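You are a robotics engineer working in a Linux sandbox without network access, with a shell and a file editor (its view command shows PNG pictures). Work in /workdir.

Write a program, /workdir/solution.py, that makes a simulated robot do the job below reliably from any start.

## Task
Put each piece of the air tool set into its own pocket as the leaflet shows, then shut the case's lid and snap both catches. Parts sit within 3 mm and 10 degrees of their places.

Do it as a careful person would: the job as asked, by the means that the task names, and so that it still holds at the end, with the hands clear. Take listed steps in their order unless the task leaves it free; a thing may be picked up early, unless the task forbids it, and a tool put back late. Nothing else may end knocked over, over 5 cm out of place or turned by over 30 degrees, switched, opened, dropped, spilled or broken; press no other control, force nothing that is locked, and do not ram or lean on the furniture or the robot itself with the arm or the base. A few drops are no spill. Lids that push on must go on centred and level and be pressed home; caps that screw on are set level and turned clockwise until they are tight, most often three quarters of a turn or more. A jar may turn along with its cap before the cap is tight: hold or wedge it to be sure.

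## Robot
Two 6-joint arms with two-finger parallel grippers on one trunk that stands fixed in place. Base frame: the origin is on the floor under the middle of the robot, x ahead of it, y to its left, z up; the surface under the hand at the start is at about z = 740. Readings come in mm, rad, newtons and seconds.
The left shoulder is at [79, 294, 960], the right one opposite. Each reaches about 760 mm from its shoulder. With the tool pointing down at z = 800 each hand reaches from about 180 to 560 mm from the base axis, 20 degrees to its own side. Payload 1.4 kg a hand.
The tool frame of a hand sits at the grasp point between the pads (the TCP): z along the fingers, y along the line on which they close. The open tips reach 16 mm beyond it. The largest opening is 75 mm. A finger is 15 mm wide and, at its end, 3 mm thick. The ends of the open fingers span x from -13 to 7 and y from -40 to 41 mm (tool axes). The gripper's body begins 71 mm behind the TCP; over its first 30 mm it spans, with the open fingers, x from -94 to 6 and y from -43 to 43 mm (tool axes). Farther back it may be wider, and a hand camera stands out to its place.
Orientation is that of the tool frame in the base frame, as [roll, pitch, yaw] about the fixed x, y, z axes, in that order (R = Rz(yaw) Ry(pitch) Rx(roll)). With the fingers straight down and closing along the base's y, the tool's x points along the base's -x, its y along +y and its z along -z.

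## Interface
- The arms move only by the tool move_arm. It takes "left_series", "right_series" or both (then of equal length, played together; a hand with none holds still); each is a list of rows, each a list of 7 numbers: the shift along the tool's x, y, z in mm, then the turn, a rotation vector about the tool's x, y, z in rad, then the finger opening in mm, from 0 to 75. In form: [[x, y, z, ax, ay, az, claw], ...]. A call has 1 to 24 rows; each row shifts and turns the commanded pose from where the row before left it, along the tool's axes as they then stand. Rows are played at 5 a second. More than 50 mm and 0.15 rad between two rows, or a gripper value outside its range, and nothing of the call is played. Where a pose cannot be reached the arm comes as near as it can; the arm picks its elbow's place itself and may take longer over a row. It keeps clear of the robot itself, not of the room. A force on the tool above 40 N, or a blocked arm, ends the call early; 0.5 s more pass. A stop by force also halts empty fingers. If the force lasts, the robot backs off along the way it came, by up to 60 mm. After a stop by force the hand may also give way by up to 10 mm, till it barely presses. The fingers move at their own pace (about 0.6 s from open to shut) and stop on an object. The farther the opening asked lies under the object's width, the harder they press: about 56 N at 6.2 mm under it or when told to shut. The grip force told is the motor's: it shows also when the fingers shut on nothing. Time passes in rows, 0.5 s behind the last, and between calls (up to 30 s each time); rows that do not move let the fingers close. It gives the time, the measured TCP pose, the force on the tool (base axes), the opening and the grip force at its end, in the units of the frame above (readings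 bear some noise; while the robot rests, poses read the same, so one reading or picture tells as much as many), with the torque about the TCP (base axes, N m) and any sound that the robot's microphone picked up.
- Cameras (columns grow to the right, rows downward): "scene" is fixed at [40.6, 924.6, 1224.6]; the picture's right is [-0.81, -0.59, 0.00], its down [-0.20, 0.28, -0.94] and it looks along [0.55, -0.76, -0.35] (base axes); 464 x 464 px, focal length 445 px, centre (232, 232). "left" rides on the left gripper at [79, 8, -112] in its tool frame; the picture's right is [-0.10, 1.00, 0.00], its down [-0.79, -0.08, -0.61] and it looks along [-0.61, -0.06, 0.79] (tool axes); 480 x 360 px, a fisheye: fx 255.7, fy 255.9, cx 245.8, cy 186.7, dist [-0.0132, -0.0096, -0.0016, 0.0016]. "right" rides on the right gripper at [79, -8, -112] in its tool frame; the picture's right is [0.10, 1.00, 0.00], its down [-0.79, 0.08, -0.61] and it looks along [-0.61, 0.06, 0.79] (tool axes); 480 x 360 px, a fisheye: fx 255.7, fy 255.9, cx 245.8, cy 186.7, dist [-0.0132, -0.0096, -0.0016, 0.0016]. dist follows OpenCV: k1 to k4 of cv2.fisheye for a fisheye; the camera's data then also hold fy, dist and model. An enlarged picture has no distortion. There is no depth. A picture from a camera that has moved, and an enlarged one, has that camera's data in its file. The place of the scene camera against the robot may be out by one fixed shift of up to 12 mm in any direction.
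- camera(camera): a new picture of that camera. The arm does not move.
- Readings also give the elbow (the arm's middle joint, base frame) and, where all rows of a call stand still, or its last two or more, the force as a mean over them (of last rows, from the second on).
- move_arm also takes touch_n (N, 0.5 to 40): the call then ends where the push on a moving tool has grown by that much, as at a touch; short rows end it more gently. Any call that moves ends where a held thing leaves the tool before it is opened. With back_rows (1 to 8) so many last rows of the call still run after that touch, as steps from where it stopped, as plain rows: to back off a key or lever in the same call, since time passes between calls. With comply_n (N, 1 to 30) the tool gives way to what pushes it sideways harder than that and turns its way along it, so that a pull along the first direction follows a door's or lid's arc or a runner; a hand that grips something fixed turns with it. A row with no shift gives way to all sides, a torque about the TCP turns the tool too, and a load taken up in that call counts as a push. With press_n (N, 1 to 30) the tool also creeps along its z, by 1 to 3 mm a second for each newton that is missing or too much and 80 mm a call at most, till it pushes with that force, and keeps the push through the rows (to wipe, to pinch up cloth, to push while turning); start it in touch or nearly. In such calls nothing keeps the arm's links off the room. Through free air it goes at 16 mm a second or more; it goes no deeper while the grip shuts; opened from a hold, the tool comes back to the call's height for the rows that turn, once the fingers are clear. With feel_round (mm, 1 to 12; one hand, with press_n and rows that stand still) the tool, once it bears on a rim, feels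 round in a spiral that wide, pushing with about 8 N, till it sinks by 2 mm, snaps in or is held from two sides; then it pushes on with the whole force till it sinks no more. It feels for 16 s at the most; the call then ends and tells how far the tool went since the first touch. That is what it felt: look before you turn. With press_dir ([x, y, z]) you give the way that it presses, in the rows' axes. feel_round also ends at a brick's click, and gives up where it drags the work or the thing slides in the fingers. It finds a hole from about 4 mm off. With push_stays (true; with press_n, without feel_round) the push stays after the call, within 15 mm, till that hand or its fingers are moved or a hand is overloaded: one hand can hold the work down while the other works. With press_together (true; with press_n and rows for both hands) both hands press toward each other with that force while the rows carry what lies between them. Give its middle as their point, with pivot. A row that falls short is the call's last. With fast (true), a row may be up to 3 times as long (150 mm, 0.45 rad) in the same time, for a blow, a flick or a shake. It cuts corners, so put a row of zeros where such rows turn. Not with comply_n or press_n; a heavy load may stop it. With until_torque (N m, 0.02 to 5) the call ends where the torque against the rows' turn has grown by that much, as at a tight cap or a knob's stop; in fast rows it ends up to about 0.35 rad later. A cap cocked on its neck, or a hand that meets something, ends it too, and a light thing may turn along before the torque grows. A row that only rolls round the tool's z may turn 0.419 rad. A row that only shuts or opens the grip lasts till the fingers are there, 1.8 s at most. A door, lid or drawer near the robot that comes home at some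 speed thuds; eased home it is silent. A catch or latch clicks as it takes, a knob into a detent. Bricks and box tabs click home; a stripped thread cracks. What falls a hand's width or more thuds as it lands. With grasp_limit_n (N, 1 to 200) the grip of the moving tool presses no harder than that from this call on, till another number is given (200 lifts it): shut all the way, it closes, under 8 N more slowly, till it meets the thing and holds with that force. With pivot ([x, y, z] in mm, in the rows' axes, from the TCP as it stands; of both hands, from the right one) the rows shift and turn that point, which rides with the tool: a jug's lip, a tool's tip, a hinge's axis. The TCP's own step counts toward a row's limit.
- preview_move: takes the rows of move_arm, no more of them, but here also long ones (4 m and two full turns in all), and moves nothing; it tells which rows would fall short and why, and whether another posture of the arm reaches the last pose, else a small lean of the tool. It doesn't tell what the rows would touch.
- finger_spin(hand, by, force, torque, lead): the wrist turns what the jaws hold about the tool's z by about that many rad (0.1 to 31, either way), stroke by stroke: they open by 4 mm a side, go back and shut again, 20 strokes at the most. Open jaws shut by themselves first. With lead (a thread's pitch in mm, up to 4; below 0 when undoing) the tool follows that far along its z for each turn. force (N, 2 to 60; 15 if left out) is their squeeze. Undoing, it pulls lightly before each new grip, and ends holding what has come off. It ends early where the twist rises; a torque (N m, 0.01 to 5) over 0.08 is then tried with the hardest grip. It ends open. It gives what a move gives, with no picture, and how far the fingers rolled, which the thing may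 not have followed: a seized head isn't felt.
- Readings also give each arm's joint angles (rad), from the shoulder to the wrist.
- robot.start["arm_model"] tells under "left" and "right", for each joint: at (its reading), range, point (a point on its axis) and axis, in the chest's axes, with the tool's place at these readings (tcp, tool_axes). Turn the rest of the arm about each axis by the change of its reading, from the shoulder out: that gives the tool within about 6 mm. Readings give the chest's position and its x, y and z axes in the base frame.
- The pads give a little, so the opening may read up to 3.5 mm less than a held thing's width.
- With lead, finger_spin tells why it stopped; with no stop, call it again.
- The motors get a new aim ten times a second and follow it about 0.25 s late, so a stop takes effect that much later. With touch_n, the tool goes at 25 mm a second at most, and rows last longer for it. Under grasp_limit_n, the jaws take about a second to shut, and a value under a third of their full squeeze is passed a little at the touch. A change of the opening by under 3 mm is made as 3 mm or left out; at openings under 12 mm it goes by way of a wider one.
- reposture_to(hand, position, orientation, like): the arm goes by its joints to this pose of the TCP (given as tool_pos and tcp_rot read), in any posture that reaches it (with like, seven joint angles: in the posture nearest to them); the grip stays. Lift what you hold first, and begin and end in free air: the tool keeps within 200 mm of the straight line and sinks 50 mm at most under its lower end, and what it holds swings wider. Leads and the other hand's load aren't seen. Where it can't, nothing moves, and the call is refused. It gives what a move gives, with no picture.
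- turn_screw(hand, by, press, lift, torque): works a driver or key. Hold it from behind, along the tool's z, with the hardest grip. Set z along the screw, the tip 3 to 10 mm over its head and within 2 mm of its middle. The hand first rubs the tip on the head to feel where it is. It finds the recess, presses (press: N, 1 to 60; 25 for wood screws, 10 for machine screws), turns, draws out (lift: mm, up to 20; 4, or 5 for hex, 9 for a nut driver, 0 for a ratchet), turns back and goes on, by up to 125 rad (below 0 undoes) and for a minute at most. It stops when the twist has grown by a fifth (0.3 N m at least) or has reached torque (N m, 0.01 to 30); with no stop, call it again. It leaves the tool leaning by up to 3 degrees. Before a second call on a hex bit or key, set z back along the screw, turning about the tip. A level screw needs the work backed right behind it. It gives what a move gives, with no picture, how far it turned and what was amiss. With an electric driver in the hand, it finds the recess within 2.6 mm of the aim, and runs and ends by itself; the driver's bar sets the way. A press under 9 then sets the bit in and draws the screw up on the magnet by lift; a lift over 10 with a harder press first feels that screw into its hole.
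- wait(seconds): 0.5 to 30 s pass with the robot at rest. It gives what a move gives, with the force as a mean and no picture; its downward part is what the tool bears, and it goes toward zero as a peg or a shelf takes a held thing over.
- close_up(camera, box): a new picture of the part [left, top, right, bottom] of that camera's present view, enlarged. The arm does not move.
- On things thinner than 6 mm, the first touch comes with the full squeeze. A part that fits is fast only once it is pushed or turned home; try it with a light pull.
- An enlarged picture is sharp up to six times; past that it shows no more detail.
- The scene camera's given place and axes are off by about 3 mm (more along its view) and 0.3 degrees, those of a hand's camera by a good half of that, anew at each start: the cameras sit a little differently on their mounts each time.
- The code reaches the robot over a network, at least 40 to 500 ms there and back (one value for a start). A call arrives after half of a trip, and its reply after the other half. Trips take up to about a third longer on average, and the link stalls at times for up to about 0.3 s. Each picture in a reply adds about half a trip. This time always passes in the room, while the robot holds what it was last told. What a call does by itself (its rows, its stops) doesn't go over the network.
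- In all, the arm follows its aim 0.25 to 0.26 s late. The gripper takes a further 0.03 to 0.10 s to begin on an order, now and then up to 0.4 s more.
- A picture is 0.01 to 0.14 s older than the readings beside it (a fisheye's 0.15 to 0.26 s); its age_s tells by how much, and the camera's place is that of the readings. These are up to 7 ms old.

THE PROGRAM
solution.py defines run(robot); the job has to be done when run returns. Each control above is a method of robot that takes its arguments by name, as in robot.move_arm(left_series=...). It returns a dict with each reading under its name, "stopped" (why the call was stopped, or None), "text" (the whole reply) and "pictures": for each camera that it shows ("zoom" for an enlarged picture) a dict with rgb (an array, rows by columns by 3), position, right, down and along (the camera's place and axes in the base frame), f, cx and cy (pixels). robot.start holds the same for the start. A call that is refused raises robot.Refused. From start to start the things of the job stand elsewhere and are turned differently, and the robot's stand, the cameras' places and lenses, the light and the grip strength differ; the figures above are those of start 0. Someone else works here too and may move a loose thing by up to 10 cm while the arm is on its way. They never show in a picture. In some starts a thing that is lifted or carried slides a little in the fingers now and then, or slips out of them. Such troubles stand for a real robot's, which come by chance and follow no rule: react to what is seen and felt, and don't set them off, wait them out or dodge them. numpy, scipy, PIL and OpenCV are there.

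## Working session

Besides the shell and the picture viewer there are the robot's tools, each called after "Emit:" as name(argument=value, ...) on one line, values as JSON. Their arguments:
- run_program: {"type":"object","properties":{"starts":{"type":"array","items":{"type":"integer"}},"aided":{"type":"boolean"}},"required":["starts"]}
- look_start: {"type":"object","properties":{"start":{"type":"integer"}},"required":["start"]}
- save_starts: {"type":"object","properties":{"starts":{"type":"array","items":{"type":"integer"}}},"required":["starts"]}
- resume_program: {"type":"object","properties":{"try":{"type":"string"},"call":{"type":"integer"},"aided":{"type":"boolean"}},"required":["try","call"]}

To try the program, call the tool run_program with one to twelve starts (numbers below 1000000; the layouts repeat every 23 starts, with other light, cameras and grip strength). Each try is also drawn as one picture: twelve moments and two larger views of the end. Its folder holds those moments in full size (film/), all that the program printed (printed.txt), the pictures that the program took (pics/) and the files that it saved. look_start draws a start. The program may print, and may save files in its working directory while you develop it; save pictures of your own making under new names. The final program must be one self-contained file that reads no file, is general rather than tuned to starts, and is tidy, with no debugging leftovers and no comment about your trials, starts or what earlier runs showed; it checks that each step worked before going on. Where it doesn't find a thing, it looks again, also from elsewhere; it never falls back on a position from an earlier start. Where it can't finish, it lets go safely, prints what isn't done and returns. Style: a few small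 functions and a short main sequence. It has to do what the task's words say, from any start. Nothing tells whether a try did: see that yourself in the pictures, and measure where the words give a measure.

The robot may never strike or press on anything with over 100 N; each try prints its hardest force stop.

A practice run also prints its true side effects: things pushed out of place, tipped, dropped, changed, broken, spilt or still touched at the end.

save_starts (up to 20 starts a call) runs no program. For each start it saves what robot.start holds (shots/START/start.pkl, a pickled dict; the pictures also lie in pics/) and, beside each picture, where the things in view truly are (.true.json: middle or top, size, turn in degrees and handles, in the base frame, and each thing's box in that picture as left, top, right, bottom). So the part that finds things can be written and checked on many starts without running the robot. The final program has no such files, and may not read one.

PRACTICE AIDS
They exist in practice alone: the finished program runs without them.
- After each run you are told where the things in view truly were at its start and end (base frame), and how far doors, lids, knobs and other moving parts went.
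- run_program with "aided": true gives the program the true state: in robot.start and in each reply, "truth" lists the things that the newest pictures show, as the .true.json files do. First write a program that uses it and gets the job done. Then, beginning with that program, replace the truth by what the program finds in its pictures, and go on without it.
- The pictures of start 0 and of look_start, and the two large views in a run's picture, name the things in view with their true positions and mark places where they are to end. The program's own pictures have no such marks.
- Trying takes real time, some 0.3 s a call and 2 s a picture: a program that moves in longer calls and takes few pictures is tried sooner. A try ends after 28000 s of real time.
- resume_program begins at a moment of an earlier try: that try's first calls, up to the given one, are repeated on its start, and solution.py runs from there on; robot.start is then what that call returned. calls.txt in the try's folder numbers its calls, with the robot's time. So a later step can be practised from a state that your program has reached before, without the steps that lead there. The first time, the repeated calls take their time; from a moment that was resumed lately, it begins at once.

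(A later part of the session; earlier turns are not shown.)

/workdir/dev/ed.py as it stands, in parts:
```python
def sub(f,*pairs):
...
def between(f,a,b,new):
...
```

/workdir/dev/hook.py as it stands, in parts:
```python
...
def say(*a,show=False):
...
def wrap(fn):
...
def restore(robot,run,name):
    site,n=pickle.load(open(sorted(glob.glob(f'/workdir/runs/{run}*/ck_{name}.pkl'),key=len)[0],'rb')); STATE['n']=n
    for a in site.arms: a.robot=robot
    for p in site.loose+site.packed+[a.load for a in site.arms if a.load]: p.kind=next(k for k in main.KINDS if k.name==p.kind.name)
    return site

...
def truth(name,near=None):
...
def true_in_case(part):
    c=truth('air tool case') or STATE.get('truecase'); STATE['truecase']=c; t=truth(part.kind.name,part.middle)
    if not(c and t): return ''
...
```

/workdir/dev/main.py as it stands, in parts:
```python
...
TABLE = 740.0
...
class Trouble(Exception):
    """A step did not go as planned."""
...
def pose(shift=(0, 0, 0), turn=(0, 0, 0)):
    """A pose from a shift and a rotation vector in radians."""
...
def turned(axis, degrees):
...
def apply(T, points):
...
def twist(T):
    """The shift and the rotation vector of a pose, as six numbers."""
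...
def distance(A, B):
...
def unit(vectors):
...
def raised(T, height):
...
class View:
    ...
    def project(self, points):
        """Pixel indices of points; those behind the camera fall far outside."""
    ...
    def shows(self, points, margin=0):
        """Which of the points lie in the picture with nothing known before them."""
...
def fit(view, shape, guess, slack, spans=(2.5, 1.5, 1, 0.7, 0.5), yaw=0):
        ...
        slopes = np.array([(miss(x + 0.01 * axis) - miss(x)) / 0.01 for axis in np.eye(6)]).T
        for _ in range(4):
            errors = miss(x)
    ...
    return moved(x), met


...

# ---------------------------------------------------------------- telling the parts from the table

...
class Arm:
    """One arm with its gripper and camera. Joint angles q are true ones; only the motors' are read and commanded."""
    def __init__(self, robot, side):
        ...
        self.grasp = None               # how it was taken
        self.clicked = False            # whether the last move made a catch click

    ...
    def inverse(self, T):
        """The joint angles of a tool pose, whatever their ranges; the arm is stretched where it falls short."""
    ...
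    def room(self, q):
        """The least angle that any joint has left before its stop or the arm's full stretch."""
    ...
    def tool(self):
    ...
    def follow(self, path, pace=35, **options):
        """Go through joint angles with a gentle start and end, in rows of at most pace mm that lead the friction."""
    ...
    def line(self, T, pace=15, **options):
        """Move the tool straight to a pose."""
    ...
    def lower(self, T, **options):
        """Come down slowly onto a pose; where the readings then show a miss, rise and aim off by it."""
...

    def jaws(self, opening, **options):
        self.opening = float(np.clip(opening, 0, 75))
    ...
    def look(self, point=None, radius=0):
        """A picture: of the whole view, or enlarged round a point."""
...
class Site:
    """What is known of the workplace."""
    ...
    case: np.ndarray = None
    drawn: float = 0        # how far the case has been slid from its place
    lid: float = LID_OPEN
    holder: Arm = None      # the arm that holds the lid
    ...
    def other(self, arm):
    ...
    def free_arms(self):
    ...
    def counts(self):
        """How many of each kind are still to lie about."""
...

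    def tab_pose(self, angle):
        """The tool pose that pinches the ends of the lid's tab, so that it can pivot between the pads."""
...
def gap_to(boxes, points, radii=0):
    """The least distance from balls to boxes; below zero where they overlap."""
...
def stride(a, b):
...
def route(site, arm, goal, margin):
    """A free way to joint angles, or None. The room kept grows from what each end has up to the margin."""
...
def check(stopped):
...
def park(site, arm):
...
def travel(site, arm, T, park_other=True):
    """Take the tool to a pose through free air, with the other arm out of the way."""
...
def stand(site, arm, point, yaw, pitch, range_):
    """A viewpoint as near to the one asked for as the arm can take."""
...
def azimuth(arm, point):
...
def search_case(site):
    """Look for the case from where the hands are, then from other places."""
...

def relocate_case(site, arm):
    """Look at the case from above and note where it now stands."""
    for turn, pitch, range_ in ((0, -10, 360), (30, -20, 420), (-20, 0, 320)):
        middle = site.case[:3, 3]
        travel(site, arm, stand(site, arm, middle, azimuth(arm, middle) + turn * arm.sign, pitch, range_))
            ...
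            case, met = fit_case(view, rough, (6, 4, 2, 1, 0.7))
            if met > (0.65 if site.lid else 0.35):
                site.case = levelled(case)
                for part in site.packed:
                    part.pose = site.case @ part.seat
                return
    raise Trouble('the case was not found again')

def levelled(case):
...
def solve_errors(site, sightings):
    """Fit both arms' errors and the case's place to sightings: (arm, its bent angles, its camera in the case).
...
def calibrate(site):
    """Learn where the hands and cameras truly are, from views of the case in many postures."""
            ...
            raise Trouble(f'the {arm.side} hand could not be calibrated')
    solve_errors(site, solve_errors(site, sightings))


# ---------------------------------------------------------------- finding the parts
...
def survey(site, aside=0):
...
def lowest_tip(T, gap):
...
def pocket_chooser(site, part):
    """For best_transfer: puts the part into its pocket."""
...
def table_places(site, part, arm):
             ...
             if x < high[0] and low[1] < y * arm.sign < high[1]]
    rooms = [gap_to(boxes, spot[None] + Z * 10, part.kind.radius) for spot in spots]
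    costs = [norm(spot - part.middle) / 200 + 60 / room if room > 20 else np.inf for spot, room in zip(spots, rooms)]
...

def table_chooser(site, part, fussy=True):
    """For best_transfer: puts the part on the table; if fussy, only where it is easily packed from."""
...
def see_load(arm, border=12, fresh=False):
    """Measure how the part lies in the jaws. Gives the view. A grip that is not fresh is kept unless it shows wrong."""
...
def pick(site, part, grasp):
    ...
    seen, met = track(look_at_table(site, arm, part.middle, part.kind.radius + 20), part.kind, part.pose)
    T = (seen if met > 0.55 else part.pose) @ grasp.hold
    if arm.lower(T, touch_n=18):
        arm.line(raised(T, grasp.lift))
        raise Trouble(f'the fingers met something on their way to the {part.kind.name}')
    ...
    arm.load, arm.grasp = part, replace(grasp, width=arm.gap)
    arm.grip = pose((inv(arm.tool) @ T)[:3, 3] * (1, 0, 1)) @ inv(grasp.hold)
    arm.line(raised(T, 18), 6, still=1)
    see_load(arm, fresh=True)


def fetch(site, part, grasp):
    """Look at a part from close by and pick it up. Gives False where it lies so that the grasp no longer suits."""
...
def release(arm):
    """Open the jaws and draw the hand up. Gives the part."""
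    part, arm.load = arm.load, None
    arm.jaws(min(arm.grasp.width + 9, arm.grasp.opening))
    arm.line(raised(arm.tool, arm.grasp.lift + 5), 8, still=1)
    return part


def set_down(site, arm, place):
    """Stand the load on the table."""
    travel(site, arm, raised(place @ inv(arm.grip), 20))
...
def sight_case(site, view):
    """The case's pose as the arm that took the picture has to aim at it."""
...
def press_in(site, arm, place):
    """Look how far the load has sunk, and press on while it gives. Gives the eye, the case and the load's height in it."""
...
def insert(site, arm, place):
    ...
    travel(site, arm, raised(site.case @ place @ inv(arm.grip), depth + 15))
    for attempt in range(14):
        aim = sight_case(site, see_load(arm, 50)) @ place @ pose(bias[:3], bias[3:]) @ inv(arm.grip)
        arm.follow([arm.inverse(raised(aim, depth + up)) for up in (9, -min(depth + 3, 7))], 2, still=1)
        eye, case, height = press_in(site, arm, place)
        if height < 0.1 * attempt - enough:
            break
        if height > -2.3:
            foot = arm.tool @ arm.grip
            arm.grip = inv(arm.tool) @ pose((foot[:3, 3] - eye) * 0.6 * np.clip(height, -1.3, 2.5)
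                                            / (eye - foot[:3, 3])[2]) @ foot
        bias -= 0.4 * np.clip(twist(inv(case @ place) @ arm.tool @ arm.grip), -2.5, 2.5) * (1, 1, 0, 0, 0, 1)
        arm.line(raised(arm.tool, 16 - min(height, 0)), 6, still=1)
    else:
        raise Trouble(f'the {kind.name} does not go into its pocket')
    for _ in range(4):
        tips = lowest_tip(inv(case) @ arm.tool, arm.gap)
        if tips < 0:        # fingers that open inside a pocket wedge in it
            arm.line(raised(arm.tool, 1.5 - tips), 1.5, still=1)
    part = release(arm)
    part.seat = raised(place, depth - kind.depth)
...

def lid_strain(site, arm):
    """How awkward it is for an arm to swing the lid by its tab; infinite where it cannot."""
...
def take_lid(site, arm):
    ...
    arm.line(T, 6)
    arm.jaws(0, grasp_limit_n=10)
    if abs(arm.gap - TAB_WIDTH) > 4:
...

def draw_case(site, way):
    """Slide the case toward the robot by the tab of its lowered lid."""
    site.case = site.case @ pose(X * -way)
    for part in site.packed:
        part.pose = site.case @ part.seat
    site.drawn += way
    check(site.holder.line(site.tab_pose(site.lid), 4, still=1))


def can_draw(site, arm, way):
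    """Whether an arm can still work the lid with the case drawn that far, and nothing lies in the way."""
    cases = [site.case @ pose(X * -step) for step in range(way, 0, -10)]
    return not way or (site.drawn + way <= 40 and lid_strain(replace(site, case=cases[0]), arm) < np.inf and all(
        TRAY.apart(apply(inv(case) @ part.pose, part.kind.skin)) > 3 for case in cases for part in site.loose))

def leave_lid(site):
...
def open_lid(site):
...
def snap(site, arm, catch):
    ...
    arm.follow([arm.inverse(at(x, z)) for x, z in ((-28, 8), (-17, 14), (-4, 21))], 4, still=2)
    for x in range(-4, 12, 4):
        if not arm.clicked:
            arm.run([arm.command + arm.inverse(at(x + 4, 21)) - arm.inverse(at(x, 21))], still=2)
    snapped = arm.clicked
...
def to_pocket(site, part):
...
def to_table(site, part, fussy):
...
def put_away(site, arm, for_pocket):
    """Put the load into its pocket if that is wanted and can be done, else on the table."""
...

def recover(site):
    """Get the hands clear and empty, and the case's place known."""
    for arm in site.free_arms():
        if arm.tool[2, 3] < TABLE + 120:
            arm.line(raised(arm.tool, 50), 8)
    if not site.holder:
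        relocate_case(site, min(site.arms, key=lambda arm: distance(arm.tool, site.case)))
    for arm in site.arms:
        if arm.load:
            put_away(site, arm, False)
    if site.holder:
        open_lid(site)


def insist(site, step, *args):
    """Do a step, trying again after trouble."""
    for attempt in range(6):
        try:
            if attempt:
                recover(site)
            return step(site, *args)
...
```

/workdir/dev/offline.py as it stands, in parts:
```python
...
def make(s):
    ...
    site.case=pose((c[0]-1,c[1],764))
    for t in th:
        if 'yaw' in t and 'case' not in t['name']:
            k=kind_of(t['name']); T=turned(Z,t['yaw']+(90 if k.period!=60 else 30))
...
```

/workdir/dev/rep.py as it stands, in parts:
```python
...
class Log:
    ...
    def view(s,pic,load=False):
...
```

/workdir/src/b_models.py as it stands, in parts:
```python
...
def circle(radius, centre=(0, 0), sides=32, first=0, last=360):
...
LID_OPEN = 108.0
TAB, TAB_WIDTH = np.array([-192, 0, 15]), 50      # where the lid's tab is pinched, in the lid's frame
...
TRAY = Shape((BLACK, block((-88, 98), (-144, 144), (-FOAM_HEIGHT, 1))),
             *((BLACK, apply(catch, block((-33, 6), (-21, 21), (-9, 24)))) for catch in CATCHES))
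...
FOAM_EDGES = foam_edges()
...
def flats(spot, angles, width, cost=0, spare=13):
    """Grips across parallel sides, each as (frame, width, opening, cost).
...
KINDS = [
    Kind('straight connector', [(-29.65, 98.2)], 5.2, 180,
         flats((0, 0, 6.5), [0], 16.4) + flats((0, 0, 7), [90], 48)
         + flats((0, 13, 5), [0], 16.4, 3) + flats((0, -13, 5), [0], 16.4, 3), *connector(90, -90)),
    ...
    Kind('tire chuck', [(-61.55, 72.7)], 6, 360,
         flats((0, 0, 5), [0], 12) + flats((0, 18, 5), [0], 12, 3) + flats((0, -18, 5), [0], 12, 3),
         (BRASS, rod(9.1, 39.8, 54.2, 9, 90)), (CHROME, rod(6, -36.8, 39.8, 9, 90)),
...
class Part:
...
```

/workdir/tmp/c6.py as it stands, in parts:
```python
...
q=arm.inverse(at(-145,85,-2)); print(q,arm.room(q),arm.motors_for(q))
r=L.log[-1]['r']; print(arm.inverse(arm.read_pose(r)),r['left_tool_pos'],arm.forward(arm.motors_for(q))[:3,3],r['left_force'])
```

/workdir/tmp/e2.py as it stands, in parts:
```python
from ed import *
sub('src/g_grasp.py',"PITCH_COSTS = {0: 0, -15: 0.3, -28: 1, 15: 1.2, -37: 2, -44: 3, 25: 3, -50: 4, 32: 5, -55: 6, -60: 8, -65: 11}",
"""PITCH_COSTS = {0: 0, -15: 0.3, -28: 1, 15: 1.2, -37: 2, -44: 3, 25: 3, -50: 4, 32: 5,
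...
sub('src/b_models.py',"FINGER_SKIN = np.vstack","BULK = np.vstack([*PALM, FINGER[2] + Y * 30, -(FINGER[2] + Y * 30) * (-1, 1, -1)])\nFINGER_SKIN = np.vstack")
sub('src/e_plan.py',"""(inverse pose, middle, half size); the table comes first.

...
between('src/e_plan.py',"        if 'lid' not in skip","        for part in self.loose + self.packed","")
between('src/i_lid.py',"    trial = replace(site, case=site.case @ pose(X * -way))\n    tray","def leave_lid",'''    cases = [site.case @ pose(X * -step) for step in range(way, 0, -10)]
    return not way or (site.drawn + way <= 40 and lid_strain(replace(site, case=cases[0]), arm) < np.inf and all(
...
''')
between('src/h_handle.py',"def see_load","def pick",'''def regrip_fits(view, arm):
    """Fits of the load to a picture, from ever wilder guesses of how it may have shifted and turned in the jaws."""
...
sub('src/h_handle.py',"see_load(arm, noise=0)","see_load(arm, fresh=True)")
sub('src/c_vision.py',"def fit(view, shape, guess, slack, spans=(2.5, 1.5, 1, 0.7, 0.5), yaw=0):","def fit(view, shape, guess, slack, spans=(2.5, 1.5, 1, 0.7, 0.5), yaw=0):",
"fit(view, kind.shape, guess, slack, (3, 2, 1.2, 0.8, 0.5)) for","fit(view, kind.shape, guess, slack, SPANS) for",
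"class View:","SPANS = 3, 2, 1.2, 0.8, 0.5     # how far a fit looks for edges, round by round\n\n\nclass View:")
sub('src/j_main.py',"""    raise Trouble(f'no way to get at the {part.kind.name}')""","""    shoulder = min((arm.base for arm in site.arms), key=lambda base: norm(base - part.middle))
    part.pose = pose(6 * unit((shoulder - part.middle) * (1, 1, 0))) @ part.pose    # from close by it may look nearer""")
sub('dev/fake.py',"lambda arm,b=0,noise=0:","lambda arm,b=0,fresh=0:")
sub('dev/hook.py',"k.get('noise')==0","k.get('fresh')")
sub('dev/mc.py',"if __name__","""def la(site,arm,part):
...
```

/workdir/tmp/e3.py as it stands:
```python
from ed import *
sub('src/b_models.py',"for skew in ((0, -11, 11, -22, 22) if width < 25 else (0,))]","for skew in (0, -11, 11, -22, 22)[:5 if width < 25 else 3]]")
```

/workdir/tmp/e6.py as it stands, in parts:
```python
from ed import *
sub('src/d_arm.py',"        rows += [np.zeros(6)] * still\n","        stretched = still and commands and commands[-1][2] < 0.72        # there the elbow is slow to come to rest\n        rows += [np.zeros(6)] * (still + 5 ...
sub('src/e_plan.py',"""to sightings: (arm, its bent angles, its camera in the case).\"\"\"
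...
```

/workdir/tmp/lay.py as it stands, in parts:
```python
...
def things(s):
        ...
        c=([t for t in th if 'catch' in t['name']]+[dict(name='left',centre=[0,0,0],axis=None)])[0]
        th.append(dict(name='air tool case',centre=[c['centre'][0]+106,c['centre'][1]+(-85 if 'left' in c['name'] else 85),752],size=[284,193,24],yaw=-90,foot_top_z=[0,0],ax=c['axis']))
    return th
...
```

```bash
cd /workdir; cat > tmp/e4.py <<'E'
from ed import *
sub('src/d_arm.py','''    def jaws(self''','''    def nudge(self, shift):
        """Shift the command rather than the aim, so that small steps add up until the friction gives."""
        return self.run([self.command + self.inverse(pose(shift) @ self.tool) - self.q], still=2)

    def jaws(self''',
'''        self.clicked = False            # whether''','''        self.sinks = 1.0                # how much too deep the fingers tend to go down on a part
        self.clicked = False            # whether''')
sub('src/h_handle.py',"    T = (seen if met > 0.55 else part.pose) @ grasp.hold\n","    T = (seen if met > 0.55 else part.pose) @ grasp.hold\n    aim = raised(T, arm.sinks)\n",
"if arm.lower(T, touch_n=18):","if arm.lower(aim, touch_n=18):",
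"pose((inv(arm.tool) @ T)[:3, 3] * (1, 0, 1))","pose((inv(arm.tool) @ aim)[:3, 3] * (1, 0, 1))",
"    see_load(arm, fresh=True)\n","    see_load(arm, fresh=True)\n    arm.sinks += np.clip(0.4 * (part.pose @ grasp.hold - arm.tool)[2, 3], -1, 1)\n",
'''    """Open the jaws and draw the hand up. Gives the part."""
    part, arm.load = arm.load, None
    arm.jaws(min(arm.grasp.width + 9, arm.grasp.opening))
''','''    """Open the jaws and draw the hand up. Gives the part."""
    part, arm.load, opening = arm.load, None, min(arm.grasp.width + 9, arm.grasp.opening)
    arm.jaws(opening)
    for _ in range(5):
        if arm.gap < opening - 2:       # wedged in a pocket, the fingers would lift the case
            arm.jaws(0)
            arm.nudge(3 * Z)
            arm.jaws(opening)
''')
between('src/h_handle.py',"    for attempt in range(14):","    part = release(arm)",'''    for attempt in range(14):
        goal = place @ pose((*circle(min(attempt // 3, 2.5), sides=5)[2 * attempt % 5], 0))     # later ones feel round
        aim = sight_case(site, see_load(arm, 50)) @ goal @ pose(bias[:3], bias[3:]) @ inv(arm.grip)
        arm.follow([arm.inverse(raised(aim, depth + up)) for up in (9, -min(depth + 3, 7))], 2, still=1)
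        eye, case, height = press_in(site, arm, place)
        if height < 0.1 * attempt - enough:
            break
        if height > -2.3:       # it bears on the foam, so its true height is nil
            foot = arm.tool @ arm.grip
            arm.grip = inv(arm.tool) @ pose(0.7 * np.clip(height, -1.3, 1.5) * unit(foot[:3, 3] - eye)) @ foot
        bias -= 0.4 * np.clip(twist(inv(case @ goal) @ arm.tool @ arm.grip), -2.5, 2.5) * (1, 1, 0, 0, 0, 1)
        arm.line(raised(arm.tool, 16 - min(height, 0)), 6, still=1)
    else:
        raise Trouble(f'the {kind.name} does not go into its pocket')
    for step in range(8):       # the fingers have to open above the foam
        short = 1.5 - lowest_tip(inv(case) @ arm.tool, arm.gap)
        if short > 1.3:
            arm.nudge(Z * min(short, 2)) if step else arm.line(raised(arm.tool, short), 1.5, still=1)
''')
sub('src/b_models.py',"flats((0, 0, 5), [0], 12) + flats((0, 18, 5), [0], 12, 3) + flats((0, -18, 5), [0], 12, 3)","flats((0, 0, 5.7), [0], 12) + flats((0, 18, 5.7), [0], 12, 3) + flats((0, -18, 5.7), [0], 12, 3)")
between('src/g_grasp.py',"    rooms = [gap_to(boxes, spot","def table_chooser",'''    costs = [norm(spot - part.middle) / 200 + 6 * np.exp(-gap_to(boxes, spot[None] + Z * 10, part.kind.radius) / 30)
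             for spot in spots]
    places = [(costs[i], pose(spots[i]) @ turned(Z, yaw) @ pose(part.kind.shape.middle * (-1, -1, 0)))
              for i in np.argsort(costs)[:6] for yaw in range(0, 360, 30)]
    return [(cost, place) for cost, place in places if gap_to(boxes, apply(place, part.kind.skin)) > 12]


''')
sub('src/e_plan.py',"    drawn: float = 0        # how far the case has been slid from its place\n","    home: np.ndarray = None     # where the case stood at first\n",
'''    """Look at the case from above and note where it now stands."""''','''    """Look at the case from above and note where it now stands and whether its lid is open."""''',
'''            if met > (0.65 if site.lid else 0.35):
                site.case = levelled(case)
                for part in site.packed:
                    part.pose = site.case @ part.seat
                return
''','''            lid = LID_OPEN if met > 0.35 and foam_brightness(view, case) > 1.05 else 0
            if met > (0.65 if lid else 0.35):
                site.lid = lid
                return site.move_case(levelled(case))
''',
'''    def tab_pose(''','''    def move_case(self, case):
        self.case = case
        for part in self.packed:
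            part.pose = case @ part.seat

    def tab_pose(''',
"    solve_errors(site, solve_errors(site, sightings))\n","    solve_errors(site, solve_errors(site, sightings))\n    site.home = site.case\n")
sub('src/c_vision.py','''# ---------------------------------------------------------------- telling the parts''','''def foam_brightness(view, case):
    """How bright the foam shows against the table; a shut lid dims it."""
    points = apply(case, FOAM_EDGES[0] + 2 * FOAM_EDGES[2])
    cols, rows = view.project(points[view.shows(points)]).astype(int).T
    return np.percentile(view.rgb[rows, cols, 1], 65) / view.wood[1]


# ---------------------------------------------------------------- telling the parts''')
between('src/i_lid.py','def draw_case','def can_draw','''def draw_case(site, way):
    """Slide the case toward the robot by the tab of its lowered lid."""
    site.holder.jaws(0, grasp_limit_n=40)
    site.move_case(site.case @ pose(X * -way))
    check(site.holder.line(site.tab_pose(site.lid), 4, still=1, grasp_limit_n=40))
    site.holder.jaws(0, grasp_limit_n=TAB_PINCH)


''')
sub('src/i_lid.py',"grasp_limit_n=10)","grasp_limit_n=TAB_PINCH)","def lid_strain(","TAB_PINCH = 12      # newtons, light enough for the tab to pivot\n\n\ndef lid_strain(",
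"site.drawn + way <= 40 and lid_strain(replace(site, case=cases[0]), arm) < np.inf and all(\n        TRAY",
"distance(cases[0], site.home) < 40\n                       and lid_strain(replace(site, case=cases[0]), arm) < np.inf and all(\n        TRAY",
"    relocate_case(site, arm)\n    fingers =","    relocate_case(site, arm)\n    if site.lid:\n        raise Trouble('the lid is not shut')\n    fingers =",
"arm.run([arm.command + arm.inverse(at(x + 4, 21)) - arm.inverse(at(x, 21))], still=2)","arm.nudge(4 * site.case[:3, 0])",
"    for x in range(-4, 12, 4):","    for _ in range(4):")
between('src/j_main.py','def recover','def insist','''def recover(site):
    """Get the hands clear and empty, the case's place known and, while there is more to pack, the lid open."""
    if site.holder and site.holder.gap < TAB_WIDTH - 6:
        leave_lid(site)
        site.lid = LID_OPEN
    for arm in site.free_arms():
        if arm.tool[2, 3] < TABLE + 120:
            arm.line(raised(arm.tool, 50), 8)
    if not site.holder:
        relocate_case(site, min(site.arms, key=lambda arm: distance(arm.tool, site.case)))
    for arm in site.arms:
        if arm.load:
            put_away(site, arm, False)
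    if not site.holder and not site.lid and any(site.counts().values()):
        take_lid(site, min(site.arms, key=lambda arm: lid_strain(site, arm)))
    if site.holder:
        open_lid(site)


''')
sub('dev/offline.py',"    for t in th:\n        if 'yaw'","    site.home=site.case\n    for t in th:\n        if 'yaw'")
sub('dev/hook.py',"    for a in site.arms: a.robot=robot\n","    for a in site.arms: a.robot=robot; a.sinks=getattr(a,'sinks',1.0)\n    if site.home is None: site.home=site.case\n")
E
./py tmp/e4.py; python3 build.py dev t_full
cat > dev/t_drop.py <<'E'
"""dataset: let parts go in mid-path and photograph where they come to rest"""
from hook import *
from main import *
import main
def go(robot):
    key=tuple(np.round(robot.start['left_tool_pos'])); 
    site=Site([Arm(robot,s) for s in('left','right')]); site.case=search_case(site); calibrate(site); main.survey(site)
    rng=np.random.default_rng(int(abs(site.case[:2,3]).sum()*100)); D=[]
    fake={}
    for kind in KINDS:
        for part in [p for p in site.loose if p.kind is kind]:
          try:
            grasp=main.to_pocket(site,part); direct=bool(grasp); grasp=grasp or main.to_table(site,part,False)
            if not grasp or not main.fetch(site,part,grasp): continue
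            arm=grasp.arm
            if direct and rng.uniform()<0.3: main.put_away(site,arm,True); continue
            g=replace(arm.grasp,hold=inv(arm.grip)); o=pocket_chooser(site,part)(g,np.inf)
            T=raised((o[1] if o else site.case@kind.seats[0])@inv(arm.grip),kind.depth+15)
            if arm.room(arm.inverse(T))<0.03: T=raised(arm.tool,60)
            park(site,site.other(arm)); path=route(site,arm,arm.inverse(T),25); path=[arm.q]+path
            fine=np.vstack([np.linspace(a,b,max(2,int(stride(a,b)/12)),endpoint=False) for a,b in zip(path,path[1:])]+path[-1:])
            k=int(len(fine)*rng.uniform(.1,1)); arm.follow(list(fine[1:k+1])); arm.load=None; at=arm.tool[:3,3].copy()
            arm.opening=min(arm.gap+12,75); arm.follow(list(fine[k:k+6])); arm.jaws(75); arm.line(raised(arm.tool,40),8); robot.wait(seconds=2)
            main.travel(site,arm,stand(site,arm,np.r_[at[:2],TABLE],azimuth(arm,at),-10,360)); STATE['tag']='wide'; arm.look()
            others=[p.middle for p in site.loose+site.packed+list(fake.values()) if p.kind is kind]
            off=site.case[:3,3]-np.r_[(STATE.get('truecase') or truth('air tool case'))['centre'][:2],764]
            STATE['truecase']=STATE.get('truecase') or truth('air tool case')
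            ts=[t for t in STATE['truth'] if kind.name.split()[-1] in t['name'] and kind.name.split()[0] in t['name']]
            ts=[t for t in ts if all(norm(np.array(t['centre'])+off-m)>28 for m in others)]
            if not ts: say('DROP',kind.name,'not seen',at); continue
            t=min(ts,key=lambda t:norm(t['centre']-at)); P=np.array(t['centre'])+off; pics=[]
            f=Part(kind,pose(P-kind.shape.middle)); fake[part]=f
            for turn,pitch,r,rad in((0,-5,280,130),(0,-5,230,kind.radius+45),(45*arm.sign,-30,230,kind.radius+45),(-45*arm.sign,-30,230,kind.radius+45)):
                aim=P+(np.r_[rng.normal(0,35,2),0] if rad==130 else 0)
                main.travel(site,arm,stand(site,arm,aim,azimuth(arm,aim)+turn,pitch,r)); STATE['tag']='drop'; arm.look(aim,rad); pics.append((STATE['pic'],aim,rad))
            STATE['tag']=None
            D.append(dict(kind=kind.name,truth=t,P=P,at=at,pics=pics,case=site.case,known=[(p.kind.name,p.pose) for p in site.loose+site.packed],fallen=[(p.kind.name,p.middle) for p in fake.values() if p is not f]))
            say('DROP',kind.name,'h',round(at[2]-740),'moved',round(norm((P-at)[:2])),'case',apply(inv(site.case),P).round(),'tilt',t['tilt'],'z',t['foot_top_z'])
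            pickle.dump(D,open('drops.pkl','wb'))
            if t['centre'][2]>700: site.loose.append(f)
          except Trouble as e:
            say('!!',e); STATE['tag']=None
            try: main.recover(site)
            except Trouble as e: say('!!!',e); return
run=wrap(go)
E
python3 build.py dev t_drop
```

```text
1616 lines
1616 lines
```

Emit:
run_program(starts=[0,4,6,7,8,15], aided=true)

```text
start 0: the program ran to its end; ended at 739 s after 370 calls; force stops 0; side effects: none; picture: runs/031_start0/film.png
truly, at the start (base frame, mm): blow gun middle [572.0, 222.0, 751.0], turned -126.0 degrees; dial gauge middle [402.0, -404.0, 752.0], turned -106.0 degrees; thread tape roll middle [334.0, -261.0, 749.0], turned 45.0 degrees; tire chuck middle [381.0, 187.0, 749.0], turned -83.0 degrees; quick coupler middle [438.0, -474.0, 762.0], turned -139.0 degrees; hex reducer middle [502.0, -338.0, 755.0], turned -112.0 degrees; quick coupler middle [422.0, -235.0, 762.0], turned 79.0 degrees; hex reducer middle [388.0, -562.0, 755.0], turned -29.0 degrees; steel nipple middle [533.0, -224.0, 760.0], turned 174.0 degrees; steel nipple middle [477.0, -286.0, 760.0], turned 15.0 degrees; steel nipple middle [352.0, -470.0, 760.0], turned -169.0 degrees; tee connector middle [309.0, 181.0, 748.0], turned -68.0 degrees; elbow connector middle [483.0, 343.0, 748.0], turned 121.0 degrees; straight connector middle [313.0, 79.0, 748.0], turned 123.0 degrees; left case catch middle [346.0, 35.0, 757.0], turned to 60.0 degrees (shut 0.0, open 60.0); air tool case middle [452.0, -50.0, 752.0], turned -90.0 degrees
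truly, at the end (base frame, mm): blow gun middle [533.0, 300.0, 751.0], turned -127.0 degrees; dial gauge middle [478.0, -161.0, 776.0], turned -95.0 degrees; thread tape roll middle [426.0, -414.0, 749.0], turned 144.0 degrees; tire chuck middle [392.0, 24.0, 768.0], turned -91.0 degrees; quick coupler middle [416.0, -278.0, 753.0], turned -52.0 degrees; hex reducer middle [483.0, -231.0, 755.0], turned -150.0 degrees; quick coupler middle [418.0, -219.0, 753.0], turned 171.0 degrees; hex reducer middle [374.0, -229.0, 750.0], turned -127.0 degrees; steel nipple middle [498.0, -251.0, 748.0], turned 82.0 degrees; steel nipple middle [475.0, -273.0, 748.0], turned -139.0 degrees; steel nipple middle [429.0, -84.0, 774.0], turned -150.0 degrees; tee connector middle [459.0, 136.0, 748.0], turned 20.0 degrees; elbow connector middle [430.0, -13.0, 767.0], turned -90.0 degrees; straight connector middle [341.0, 108.0, 749.0], turned -139.0 degrees; right case catch middle [346.0, -135.0, 757.0], turned to 60.0 degrees (shut 0.0, open 60.0); air tool case middle [451.0, -50.0, 752.0], turned -90.0 degrees
truly, parts that move: left case catch turns from 0 (shut) to 60 (open) degrees: 60 at the start, 60 to 60 on the way, 60 at the end; right case catch turns from 0 (shut) to 60 (open) degrees: 60 at the start, 60 to 60 on the way, 60 at the end; clear case lid turns from 0 (shut) to 108 (open) degrees: 108 at the start, 108 to 108 on the way, 108 at the end
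real 568.16 cpu 138.78 calls 370 pics 140

start 4: the program ran to its end; ended at 935 s after 489 calls; force stops 0; side effects: none; picture: runs/031_start4/film.png
truly, at the start (base frame, mm): blow gun middle [560.0, 228.0, 751.0], turned 49.0 degrees; dial gauge middle [601.0, -367.0, 752.0], turned 155.0 degrees; thread tape roll middle [470.0, -383.0, 749.0], turned 88.0 degrees; tire chuck middle [456.0, 168.0, 749.0], turned -94.0 degrees; quick coupler middle [482.0, -496.0, 762.0], turned 143.0 degrees; hex reducer middle [535.0, -239.0, 755.0], turned -163.0 degrees; quick coupler middle [509.0, -326.0, 762.0], turned 123.0 degrees; hex reducer middle [431.0, -521.0, 755.0], turned 118.0 degrees; steel nipple middle [767.0, -345.0, 760.0], turned 16.0 degrees; steel nipple middle [337.0, -252.0, 760.0], turned -84.0 degrees; steel nipple middle [663.0, -253.0, 760.0], turned 88.0 degrees; tee connector middle [352.0, 88.0, 748.0], turned -48.0 degrees; elbow connector middle [481.0, 391.0, 748.0], turned -119.0 degrees; straight connector middle [369.0, 204.0, 748.0], turned -79.0 degrees; left case catch middle [396.0, 35.0, 757.0], turned to 60.0 degrees (shut 0.0, open 60.0); air tool case middle [501.0, -50.0, 752.0], turned -90.0 degrees
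truly, at the end (base frame, mm): blow gun middle [540.0, 230.0, 751.0], turned 54.0 degrees; dial gauge middle [542.0, -88.0, 766.0], turned -93.0 degrees; thread tape roll middle [381.0, -303.0, 749.0], turned 118.0 degrees; tire chuck middle [467.0, 264.0, 749.0], turned -94.0 degrees; quick coupler middle [516.0, -299.0, 762.0], turned 174.0 degrees; hex reducer middle [494.0, -122.0, 772.0], turned -150.0 degrees; quick coupler middle [492.0, -162.0, 770.0], turned 123.0 degrees; hex reducer middle [423.0, -493.0, 755.0], turned 120.0 degrees; steel nipple middle [556.0, -137.0, 768.0], turned 111.0 degrees; steel nipple middle [448.0, -162.0, 771.0], turned -4.0 degrees; steel nipple middle [480.0, -83.0, 774.0], turned 92.0 degrees; tee connector middle [524.0, -9.0, 767.0], turned -90.0 degrees; elbow connector middle [479.0, -12.0, 767.0], turned -90.0 degrees; straight connector middle [471.0, 49.0, 770.0], turned -96.0 degrees; right case catch middle [396.0, -135.0, 757.0], turned to 60.0 degrees (shut 0.0, open 60.0); air tool case middle [502.0, -50.0, 752.0], turned -90.0 degrees
truly, parts that move: left case catch turns from 0 (shut) to 60 (open) degrees: 60 at the start, 60 to 60 on the way, 60 at the end; right case catch turns from 0 (shut) to 60 (open) degrees: 60 at the start, 60 to 60 on the way, 60 at the end; clear case lid turns from 0 (shut) to 108 (open) degrees: 108 at the start, 108 to 108 on the way, 108 at the end
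real 753.85 cpu 143.72 calls 489 pics 202

start 6: the program ran to its end; ended at 803 s after 357 calls; force stops 0; side effects: none; picture: runs/031_start6/film.png
truly, at the start (base frame, mm): blow gun middle [536.0, 332.0, 751.0], turned -91.0 degrees; dial gauge middle [515.0, -217.0, 752.0], turned 17.0 degrees; thread tape roll middle [312.0, -278.0, 749.0], turned 111.0 degrees; tire chuck middle [305.0, 332.0, 749.0], turned -122.0 degrees; quick coupler middle [393.0, -267.0, 762.0], turned -136.0 degrees; hex reducer middle [612.0, -108.0, 755.0], turned -156.0 degrees; quick coupler middle [513.0, -296.0, 762.0], turned -78.0 degrees; hex reducer middle [574.0, -395.0, 755.0], turned -133.0 degrees; steel nipple middle [247.0, 104.0, 760.0], turned -113.0 degrees; steel nipple middle [451.0, -215.0, 760.0], turned 69.0 degrees; steel nipple middle [515.0, -120.0, 760.0], turned -40.0 degrees; tee connector middle [462.0, 446.0, 748.0], turned -54.0 degrees; elbow connector middle [490.0, 530.0, 748.0], turned -7.0 degrees; straight connector middle [433.0, 304.0, 748.0], turned 123.0 degrees; left case catch middle [296.0, 135.0, 757.0], turned to 60.0 degrees (shut 0.0, open 60.0); air tool case middle [402.0, 50.0, 752.0], turned -90.0 degrees
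truly, at the end (base frame, mm): blow gun middle [444.0, 196.0, 771.0], turned -82.0 degrees; dial gauge middle [502.0, -203.0, 752.0], turned 15.0 degrees; thread tape roll middle [414.0, -221.0, 749.0], turned 176.0 degrees; tire chuck middle [342.0, 123.0, 768.0], turned -90.0 degrees; quick coupler middle [290.0, -306.0, 762.0], turned 5.0 degrees; hex reducer middle [612.0, -108.0, 755.0], turned -156.0 degrees; quick coupler middle [441.0, -253.0, 753.0], turned -58.0 degrees; hex reducer middle [393.0, -23.0, 772.0], turned -90.0 degrees; steel nipple middle [247.0, 104.0, 760.0], turned -113.0 degrees; steel nipple middle [397.0, -160.0, 748.0], turned 13.0 degrees; steel nipple middle [392.0, -57.0, 769.0], turned -7.0 degrees; tee connector middle [426.0, 424.0, 748.0], turned -55.0 degrees; elbow connector middle [380.0, 85.0, 767.0], turned -91.0 degrees; straight connector middle [378.0, 170.0, 772.0], turned 96.0 degrees; right case catch middle [296.0, -35.0, 757.0], turned to 60.0 degrees (shut 0.0, open 60.0); air tool case middle [402.0, 50.0, 752.0], turned -90.0 degrees
truly, parts that move: left case catch turns from 0 (shut) to 60 (open) degrees: 60 at the start, 60 to 60 on the way, 60 at the end; right case catch turns from 0 (shut) to 60 (open) degrees: 60 at the start, 60 to 60 on the way, 60 at the end; clear case lid turns from 0 (shut) to 108 (open) degrees: 108 at the start, 108 to 108 on the way, 108 at the end
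real 560.57 cpu 119.11 calls 357 pics 140

start 7: the program ran to its end; ended at 696 s after 368 calls; force stops 0; side effects: none; picture: runs/031_start7/film.png
truly, at the start (base frame, mm): blow gun middle [596.0, 259.0, 751.0], turned -42.0 degrees; dial gauge middle [557.0, -164.0, 752.0], turned 158.0 degrees; thread tape roll middle [492.0, -371.0, 749.0], turned -64.0 degrees; tire chuck middle [308.0, 339.0, 749.0], turned -135.0 degrees; quick coupler middle [353.0, -208.0, 762.0], turned 158.0 degrees; hex reducer middle [360.0, -255.0, 755.0], turned -130.0 degrees; quick coupler middle [275.0, -323.0, 762.0], turned -131.0 degrees; hex reducer middle [247.0, -77.0, 755.0], turned 150.0 degrees; steel nipple middle [457.0, -152.0, 760.0], turned -91.0 degrees; steel nipple middle [263.0, 51.0, 760.0], turned 21.0 degrees; steel nipple middle [414.0, -355.0, 760.0], turned -145.0 degrees; tee connector middle [467.0, 344.0, 748.0], turned 5.0 degrees; elbow connector middle [397.0, 231.0, 748.0], turned 105.0 degrees; straight connector middle [270.0, 466.0, 748.0], turned 91.0 degrees; left case catch middle [296.0, 135.0, 757.0], turned to 60.0 degrees (shut 0.0, open 60.0); air tool case middle [402.0, 50.0, 752.0], turned -90.0 degrees
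truly, at the end (base frame, mm): blow gun middle [435.0, 114.0, 766.0], turned -90.0 degrees; dial gauge middle [498.0, -242.0, 752.0], turned 140.0 degrees; thread tape roll middle [450.0, -53.0, 767.0], turned -64.0 degrees; tire chuck middle [314.0, 239.0, 749.0], turned -115.0 degrees; quick coupler middle [345.0, -62.0, 770.0], turned 158.0 degrees; hex reducer middle [331.0, -254.0, 755.0], turned -132.0 degrees; quick coupler middle [392.0, -62.0, 770.0], turned -91.0 degrees; hex reducer middle [241.0, -142.0, 750.0], turned 148.0 degrees; steel nipple middle [343.0, 17.0, 774.0], turned -29.0 degrees; steel nipple middle [380.0, 18.0, 774.0], turned 30.0 degrees; steel nipple middle [428.0, -287.0, 760.0], turned -131.0 degrees; tee connector middle [424.0, 90.0, 767.0], turned -90.0 degrees; elbow connector middle [356.0, 171.0, 772.0], turned 39.0 degrees; straight connector middle [377.0, 148.0, 768.0], turned 88.0 degrees; right case catch middle [296.0, -35.0, 757.0], turned to 60.0 degrees (shut 0.0, open 60.0); air tool case middle [402.0, 50.0, 752.0], turned -90.0 degrees
truly, parts that move: left case catch turns from 0 (shut) to 60 (open) degrees: 60 at the start, 60 to 60 on the way, 60 at the end; right case catch turns from 0 (shut) to 60 (open) degrees: 60 at the start, 60 to 60 on the way, 60 at the end; clear case lid turns from 0 (shut) to 108 (open) degrees: 108 at the start, 108 to 108 on the way, 108 at the end
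real 544.42 cpu 114.03 calls 368 pics 147

start 8: the program ran to its end; ended at 797 s after 351 calls; force stops 0; side effects: kit coupler on the floor; picture: runs/031_start8/film.png
truly, at the start (base frame, mm): blow gun middle [553.0, 285.0, 751.0], turned -152.0 degrees; dial gauge middle [602.0, -365.0, 752.0], turned 98.0 degrees; thread tape roll middle [408.0, -191.0, 749.0], turned -119.0 degrees; tire chuck middle [417.0, 337.0, 749.0], turned -137.0 degrees; quick coupler middle [320.0, -94.0, 762.0], turned 155.0 degrees; hex reducer middle [294.0, 104.0, 755.0], turned -74.0 degrees; quick coupler middle [379.0, -305.0, 762.0], turned 131.0 degrees; hex reducer middle [324.0, -266.0, 755.0], turned 36.0 degrees; steel nipple middle [677.0, -172.0, 760.0], turned 29.0 degrees; steel nipple middle [309.0, -378.0, 760.0], turned -53.0 degrees; steel nipple middle [525.0, -333.0, 760.0], turned 92.0 degrees; tee connector middle [415.0, 540.0, 748.0], turned 18.0 degrees; elbow connector middle [322.0, 234.0, 748.0], turned 53.0 degrees; straight connector middle [334.0, 446.0, 748.0], turned 26.0 degrees; left case catch middle [346.0, 135.0, 757.0], turned to 60.0 degrees (shut 0.0, open 60.0); right case catch middle [346.0, -35.0, 757.0], turned to 60.0 degrees (shut 0.0, open 60.0)
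truly, at the end (base frame, mm): blow gun middle [524.0, 265.0, 751.0], turned -116.0 degrees; dial gauge middle [584.0, -366.0, 752.0], turned 114.0 degrees; thread tape roll middle [501.0, -51.0, 767.0], turned -136.0 degrees; tire chuck middle [421.0, 335.0, 749.0], turned -148.0 degrees; quick coupler middle [289.0, -140.0, 753.0], turned 135.0 degrees; hex reducer middle [443.0, -21.0, 772.0], turned -90.0 degrees; hex reducer middle [359.0, -233.0, 755.0], turned 59.0 degrees; steel nipple middle [430.0, 16.0, 774.0], turned 90.0 degrees; steel nipple middle [450.0, -115.0, 748.0], turned -36.0 degrees; steel nipple middle [455.0, -320.0, 748.0], turned 125.0 degrees; tee connector middle [419.0, 384.0, 748.0], turned -4.0 degrees; elbow connector middle [429.0, 86.0, 767.0], turned -90.0 degrees; straight connector middle [367.0, 412.0, 749.0], turned -1.0 degrees; right case catch middle [346.0, -35.0, 757.0], turned to 60.0 degrees (shut 0.0, open 60.0); air tool case middle [452.0, 50.0, 752.0], turned -90.0 degrees; left case catch middle [346.0, 135.0, 757.0], turned to 60.0 degrees (shut 0.0, open 60.0)
truly, parts that move: left case catch turns from 0 (shut) to 60 (open) degrees: 60 at the start, 60 to 60 on the way, 60 at the end; right case catch turns from 0 (shut) to 60 (open) degrees: 60 at the start, 60 to 60 on the way, 60 at the end; clear case lid turns from 0 (shut) to 108 (open) degrees: 108 at the start, 108 to 108 on the way, 108 at the end
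real 525.65 cpu 104.62 calls 351 pics 134

start 15: the program ran to its end; ended at 827 s after 417 calls; force stops 0; side effects: none; picture: runs/031_start15/film.png
truly, at the start (base frame, mm): blow gun middle [503.0, 297.0, 751.0], turned 2.0 degrees; dial gauge middle [608.0, -124.0, 752.0], turned 177.0 degrees; thread tape roll middle [552.0, -255.0, 749.0], turned -174.0 degrees; tire chuck middle [363.0, 357.0, 749.0], turned -89.0 degrees; quick coupler middle [693.0, -180.0, 762.0], turned 2.0 degrees; hex reducer middle [428.0, -174.0, 755.0], turned -49.0 degrees; quick coupler middle [322.0, -196.0, 762.0], turned -160.0 degrees; hex reducer middle [375.0, -156.0, 755.0], turned -109.0 degrees; steel nipple middle [453.0, -305.0, 760.0], turned 83.0 degrees; steel nipple middle [362.0, -244.0, 760.0], turned -22.0 degrees; steel nipple middle [508.0, -357.0, 760.0], turned -74.0 degrees; tee connector middle [580.0, 384.0, 748.0], turned -62.0 degrees; elbow connector middle [293.0, 181.0, 748.0], turned -115.0 degrees; straight connector middle [462.0, 380.0, 748.0], turned 155.0 degrees; left case catch middle [346.0, 135.0, 757.0], turned to 60.0 degrees (shut 0.0, open 60.0); air tool case middle [452.0, 50.0, 752.0], turned -90.0 degrees
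truly, at the end (base frame, mm): blow gun middle [430.0, 217.0, 751.0], turned -40.0 degrees; dial gauge middle [608.0, -124.0, 752.0], turned 177.0 degrees; thread tape roll middle [492.0, -166.0, 749.0], turned 175.0 degrees; tire chuck middle [322.0, 342.0, 749.0], turned -89.0 degrees; quick coupler middle [442.0, -62.0, 770.0], turned 23.0 degrees; hex reducer middle [442.0, -23.0, 772.0], turned -30.0 degrees; quick coupler middle [301.0, -215.0, 753.0], turned 146.0 degrees; hex reducer middle [417.0, -138.0, 755.0], turned -101.0 degrees; steel nipple middle [413.0, -242.0, 748.0], turned 120.0 degrees; steel nipple middle [323.0, -310.0, 760.0], turned -31.0 degrees; steel nipple middle [443.0, -389.0, 748.0], turned -59.0 degrees; tee connector middle [435.0, 162.0, 772.0], turned -89.0 degrees; elbow connector middle [429.0, 86.0, 767.0], turned -90.0 degrees; straight connector middle [309.0, 196.0, 749.0], turned -27.0 degrees; right case catch middle [346.0, -35.0, 757.0], turned to 60.0 degrees (shut 0.0, open 60.0); air tool case middle [452.0, 50.0, 752.0], turned -90.0 degrees
truly, parts that move: left case catch turns from 0 (shut) to 60 (open) degrees: 60 at the start, 60 to 60 on the way, 60 at the end; right case catch turns from 0 (shut) to 60 (open) degrees: 60 at the start, 60 to 60 on the way, 60 at the end; clear case lid turns from 0 (shut) to 108 (open) degrees: 108 at the start, 108 to 108 on the way, 108 at the end
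real 598.74 cpu 120.40 calls 417 pics 166
```

```bash
cd /workdir; cat > tmp/dr.py <<'E'
from rep import *
def drops(prefix='031'):
    out=[]
    for d in sorted(glob.glob(f'/workdir/runs/{prefix}_*')):
        L=Log(os.path.basename(d))
        for e in pickle.load(open(d+'/drops.pkl','rb')): e['L']=L; e['run']=d.split('start')[1]; out.append(e)
    return out
if __name__=='__main__':
    D=drops()
    for k in KINDS:
        print(k.name,' | '.join(f"{i}:h{e['at'][2]-740:.0f} m{norm((e['P']-e['at'])[:2]):.0f} t{e['truth']['tilt']}"+(f" z{e['truth']['foot_top_z'][0]-740:.0f}" if e['truth']['foot_top_z'][0]>741 else '') for i,e in enumerate(D) if e['kind']==k.name))
    ims=[cv2.resize(e['L'].view(e['pics'][1][0]).picture['rgb'],(230,230)) for e in D if e['truth']['foot_top_z'][0]>741 or e['truth']['tilt']>20 and 'n' not in e['kind'][-7:]][:18]
    montage(ims,6)
E
./py tmp/dr.py; grep -h '!!\|NOT SEATED\|not seen' runs/031*/notes.txt | cut -c1-150; grep -c SEATED runs/031*/notes.txt | tr '\n' ' '
```

```text
straight connector 0:h83 m44 t93 | 10:h82 m44 t86 | 19:h92 m15 t64 z18 | 26:h75 m11 t0 z24 | 41:h51 m24 t0
elbow connector 35:h172 m19 t0 z24
tee connector 1:h147 m77 t180 | 11:h155 m5 t0 z24 | 20:h65 m6 t0 z19 | 27:h73 m14 t0 | 42:h62 m31 t0
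tire chuck 12:h81 m4 t71 | 36:h80 m6 t6
blow gun 13:h86 m25 t0 | 21:h60 m36 t0 | 28:h86 m61 t23
steel nipple 2:h94 m19 t90 | 3:h95 m59 t90 | 14:h96 m40 t90 | 15:h78 m40 t90 | 22:h85 m17 t92 z18 | 23:h114 m18 t81 z15 | 29:h69 m43 t90 | 30:h117 m26 t33 z5 | 37:h60 m5 t0 | 43:h100 m44 t90 | 44:h113 m56 t90
tape roll 4:h144 m69 t0 | 16:h110 m47 t180 | 31:h115 m8 t0
dial gauge 5:h109 m1 t0 z24 | 24:h88 m3 t0 z14 | 32:h76 m10 t0 | 38:h211 m113 t180 | 45:h81 m9 t0
hex reducer 6:h148 m84 t90 | 7:h95 m27 t0 | 17:h112 m6 t0 | 25:h65 m8 t0 | 39:h108 m1 t0 | 40:h102 m87 t90 | 46:h55 m9 t0
quick coupler 8:h85 m41 t90 | 9:h100 m42 t90 | 18:h116 m50 t90 | 33:h115 m75 t180 | 34:h76 m38 t90 | 47:h117 m41 t90
(690, 1380, 3)
[269] !! the steel nipple does not go into its pocket
[317] !! the tape roll does not go into its pocket
[481] !! the quick coupler does not go into its pocket
[165]   NOT SEATED pic 74 tire chuck met 0.48 [ 0.8 -0.5 -0.1] mid [-61.6  72.7   3. ] TRUE [-60.  73.   4.] yaw 0 tilt 9 case [402.0, 
[140] !! the tire chuck slipped out of the jaws
[152] !! the blow gun slipped out of the jaws
[349] !! the right hand finds no place to look from
runs/031_start0/notes.txt:3 runs/031_start15/notes.txt:3 runs/031_start4/notes.txt:4 runs/031_start6/notes.txt:3 runs/031_start7/notes.txt:8 runs/031_start8/notes.txt:4 
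```

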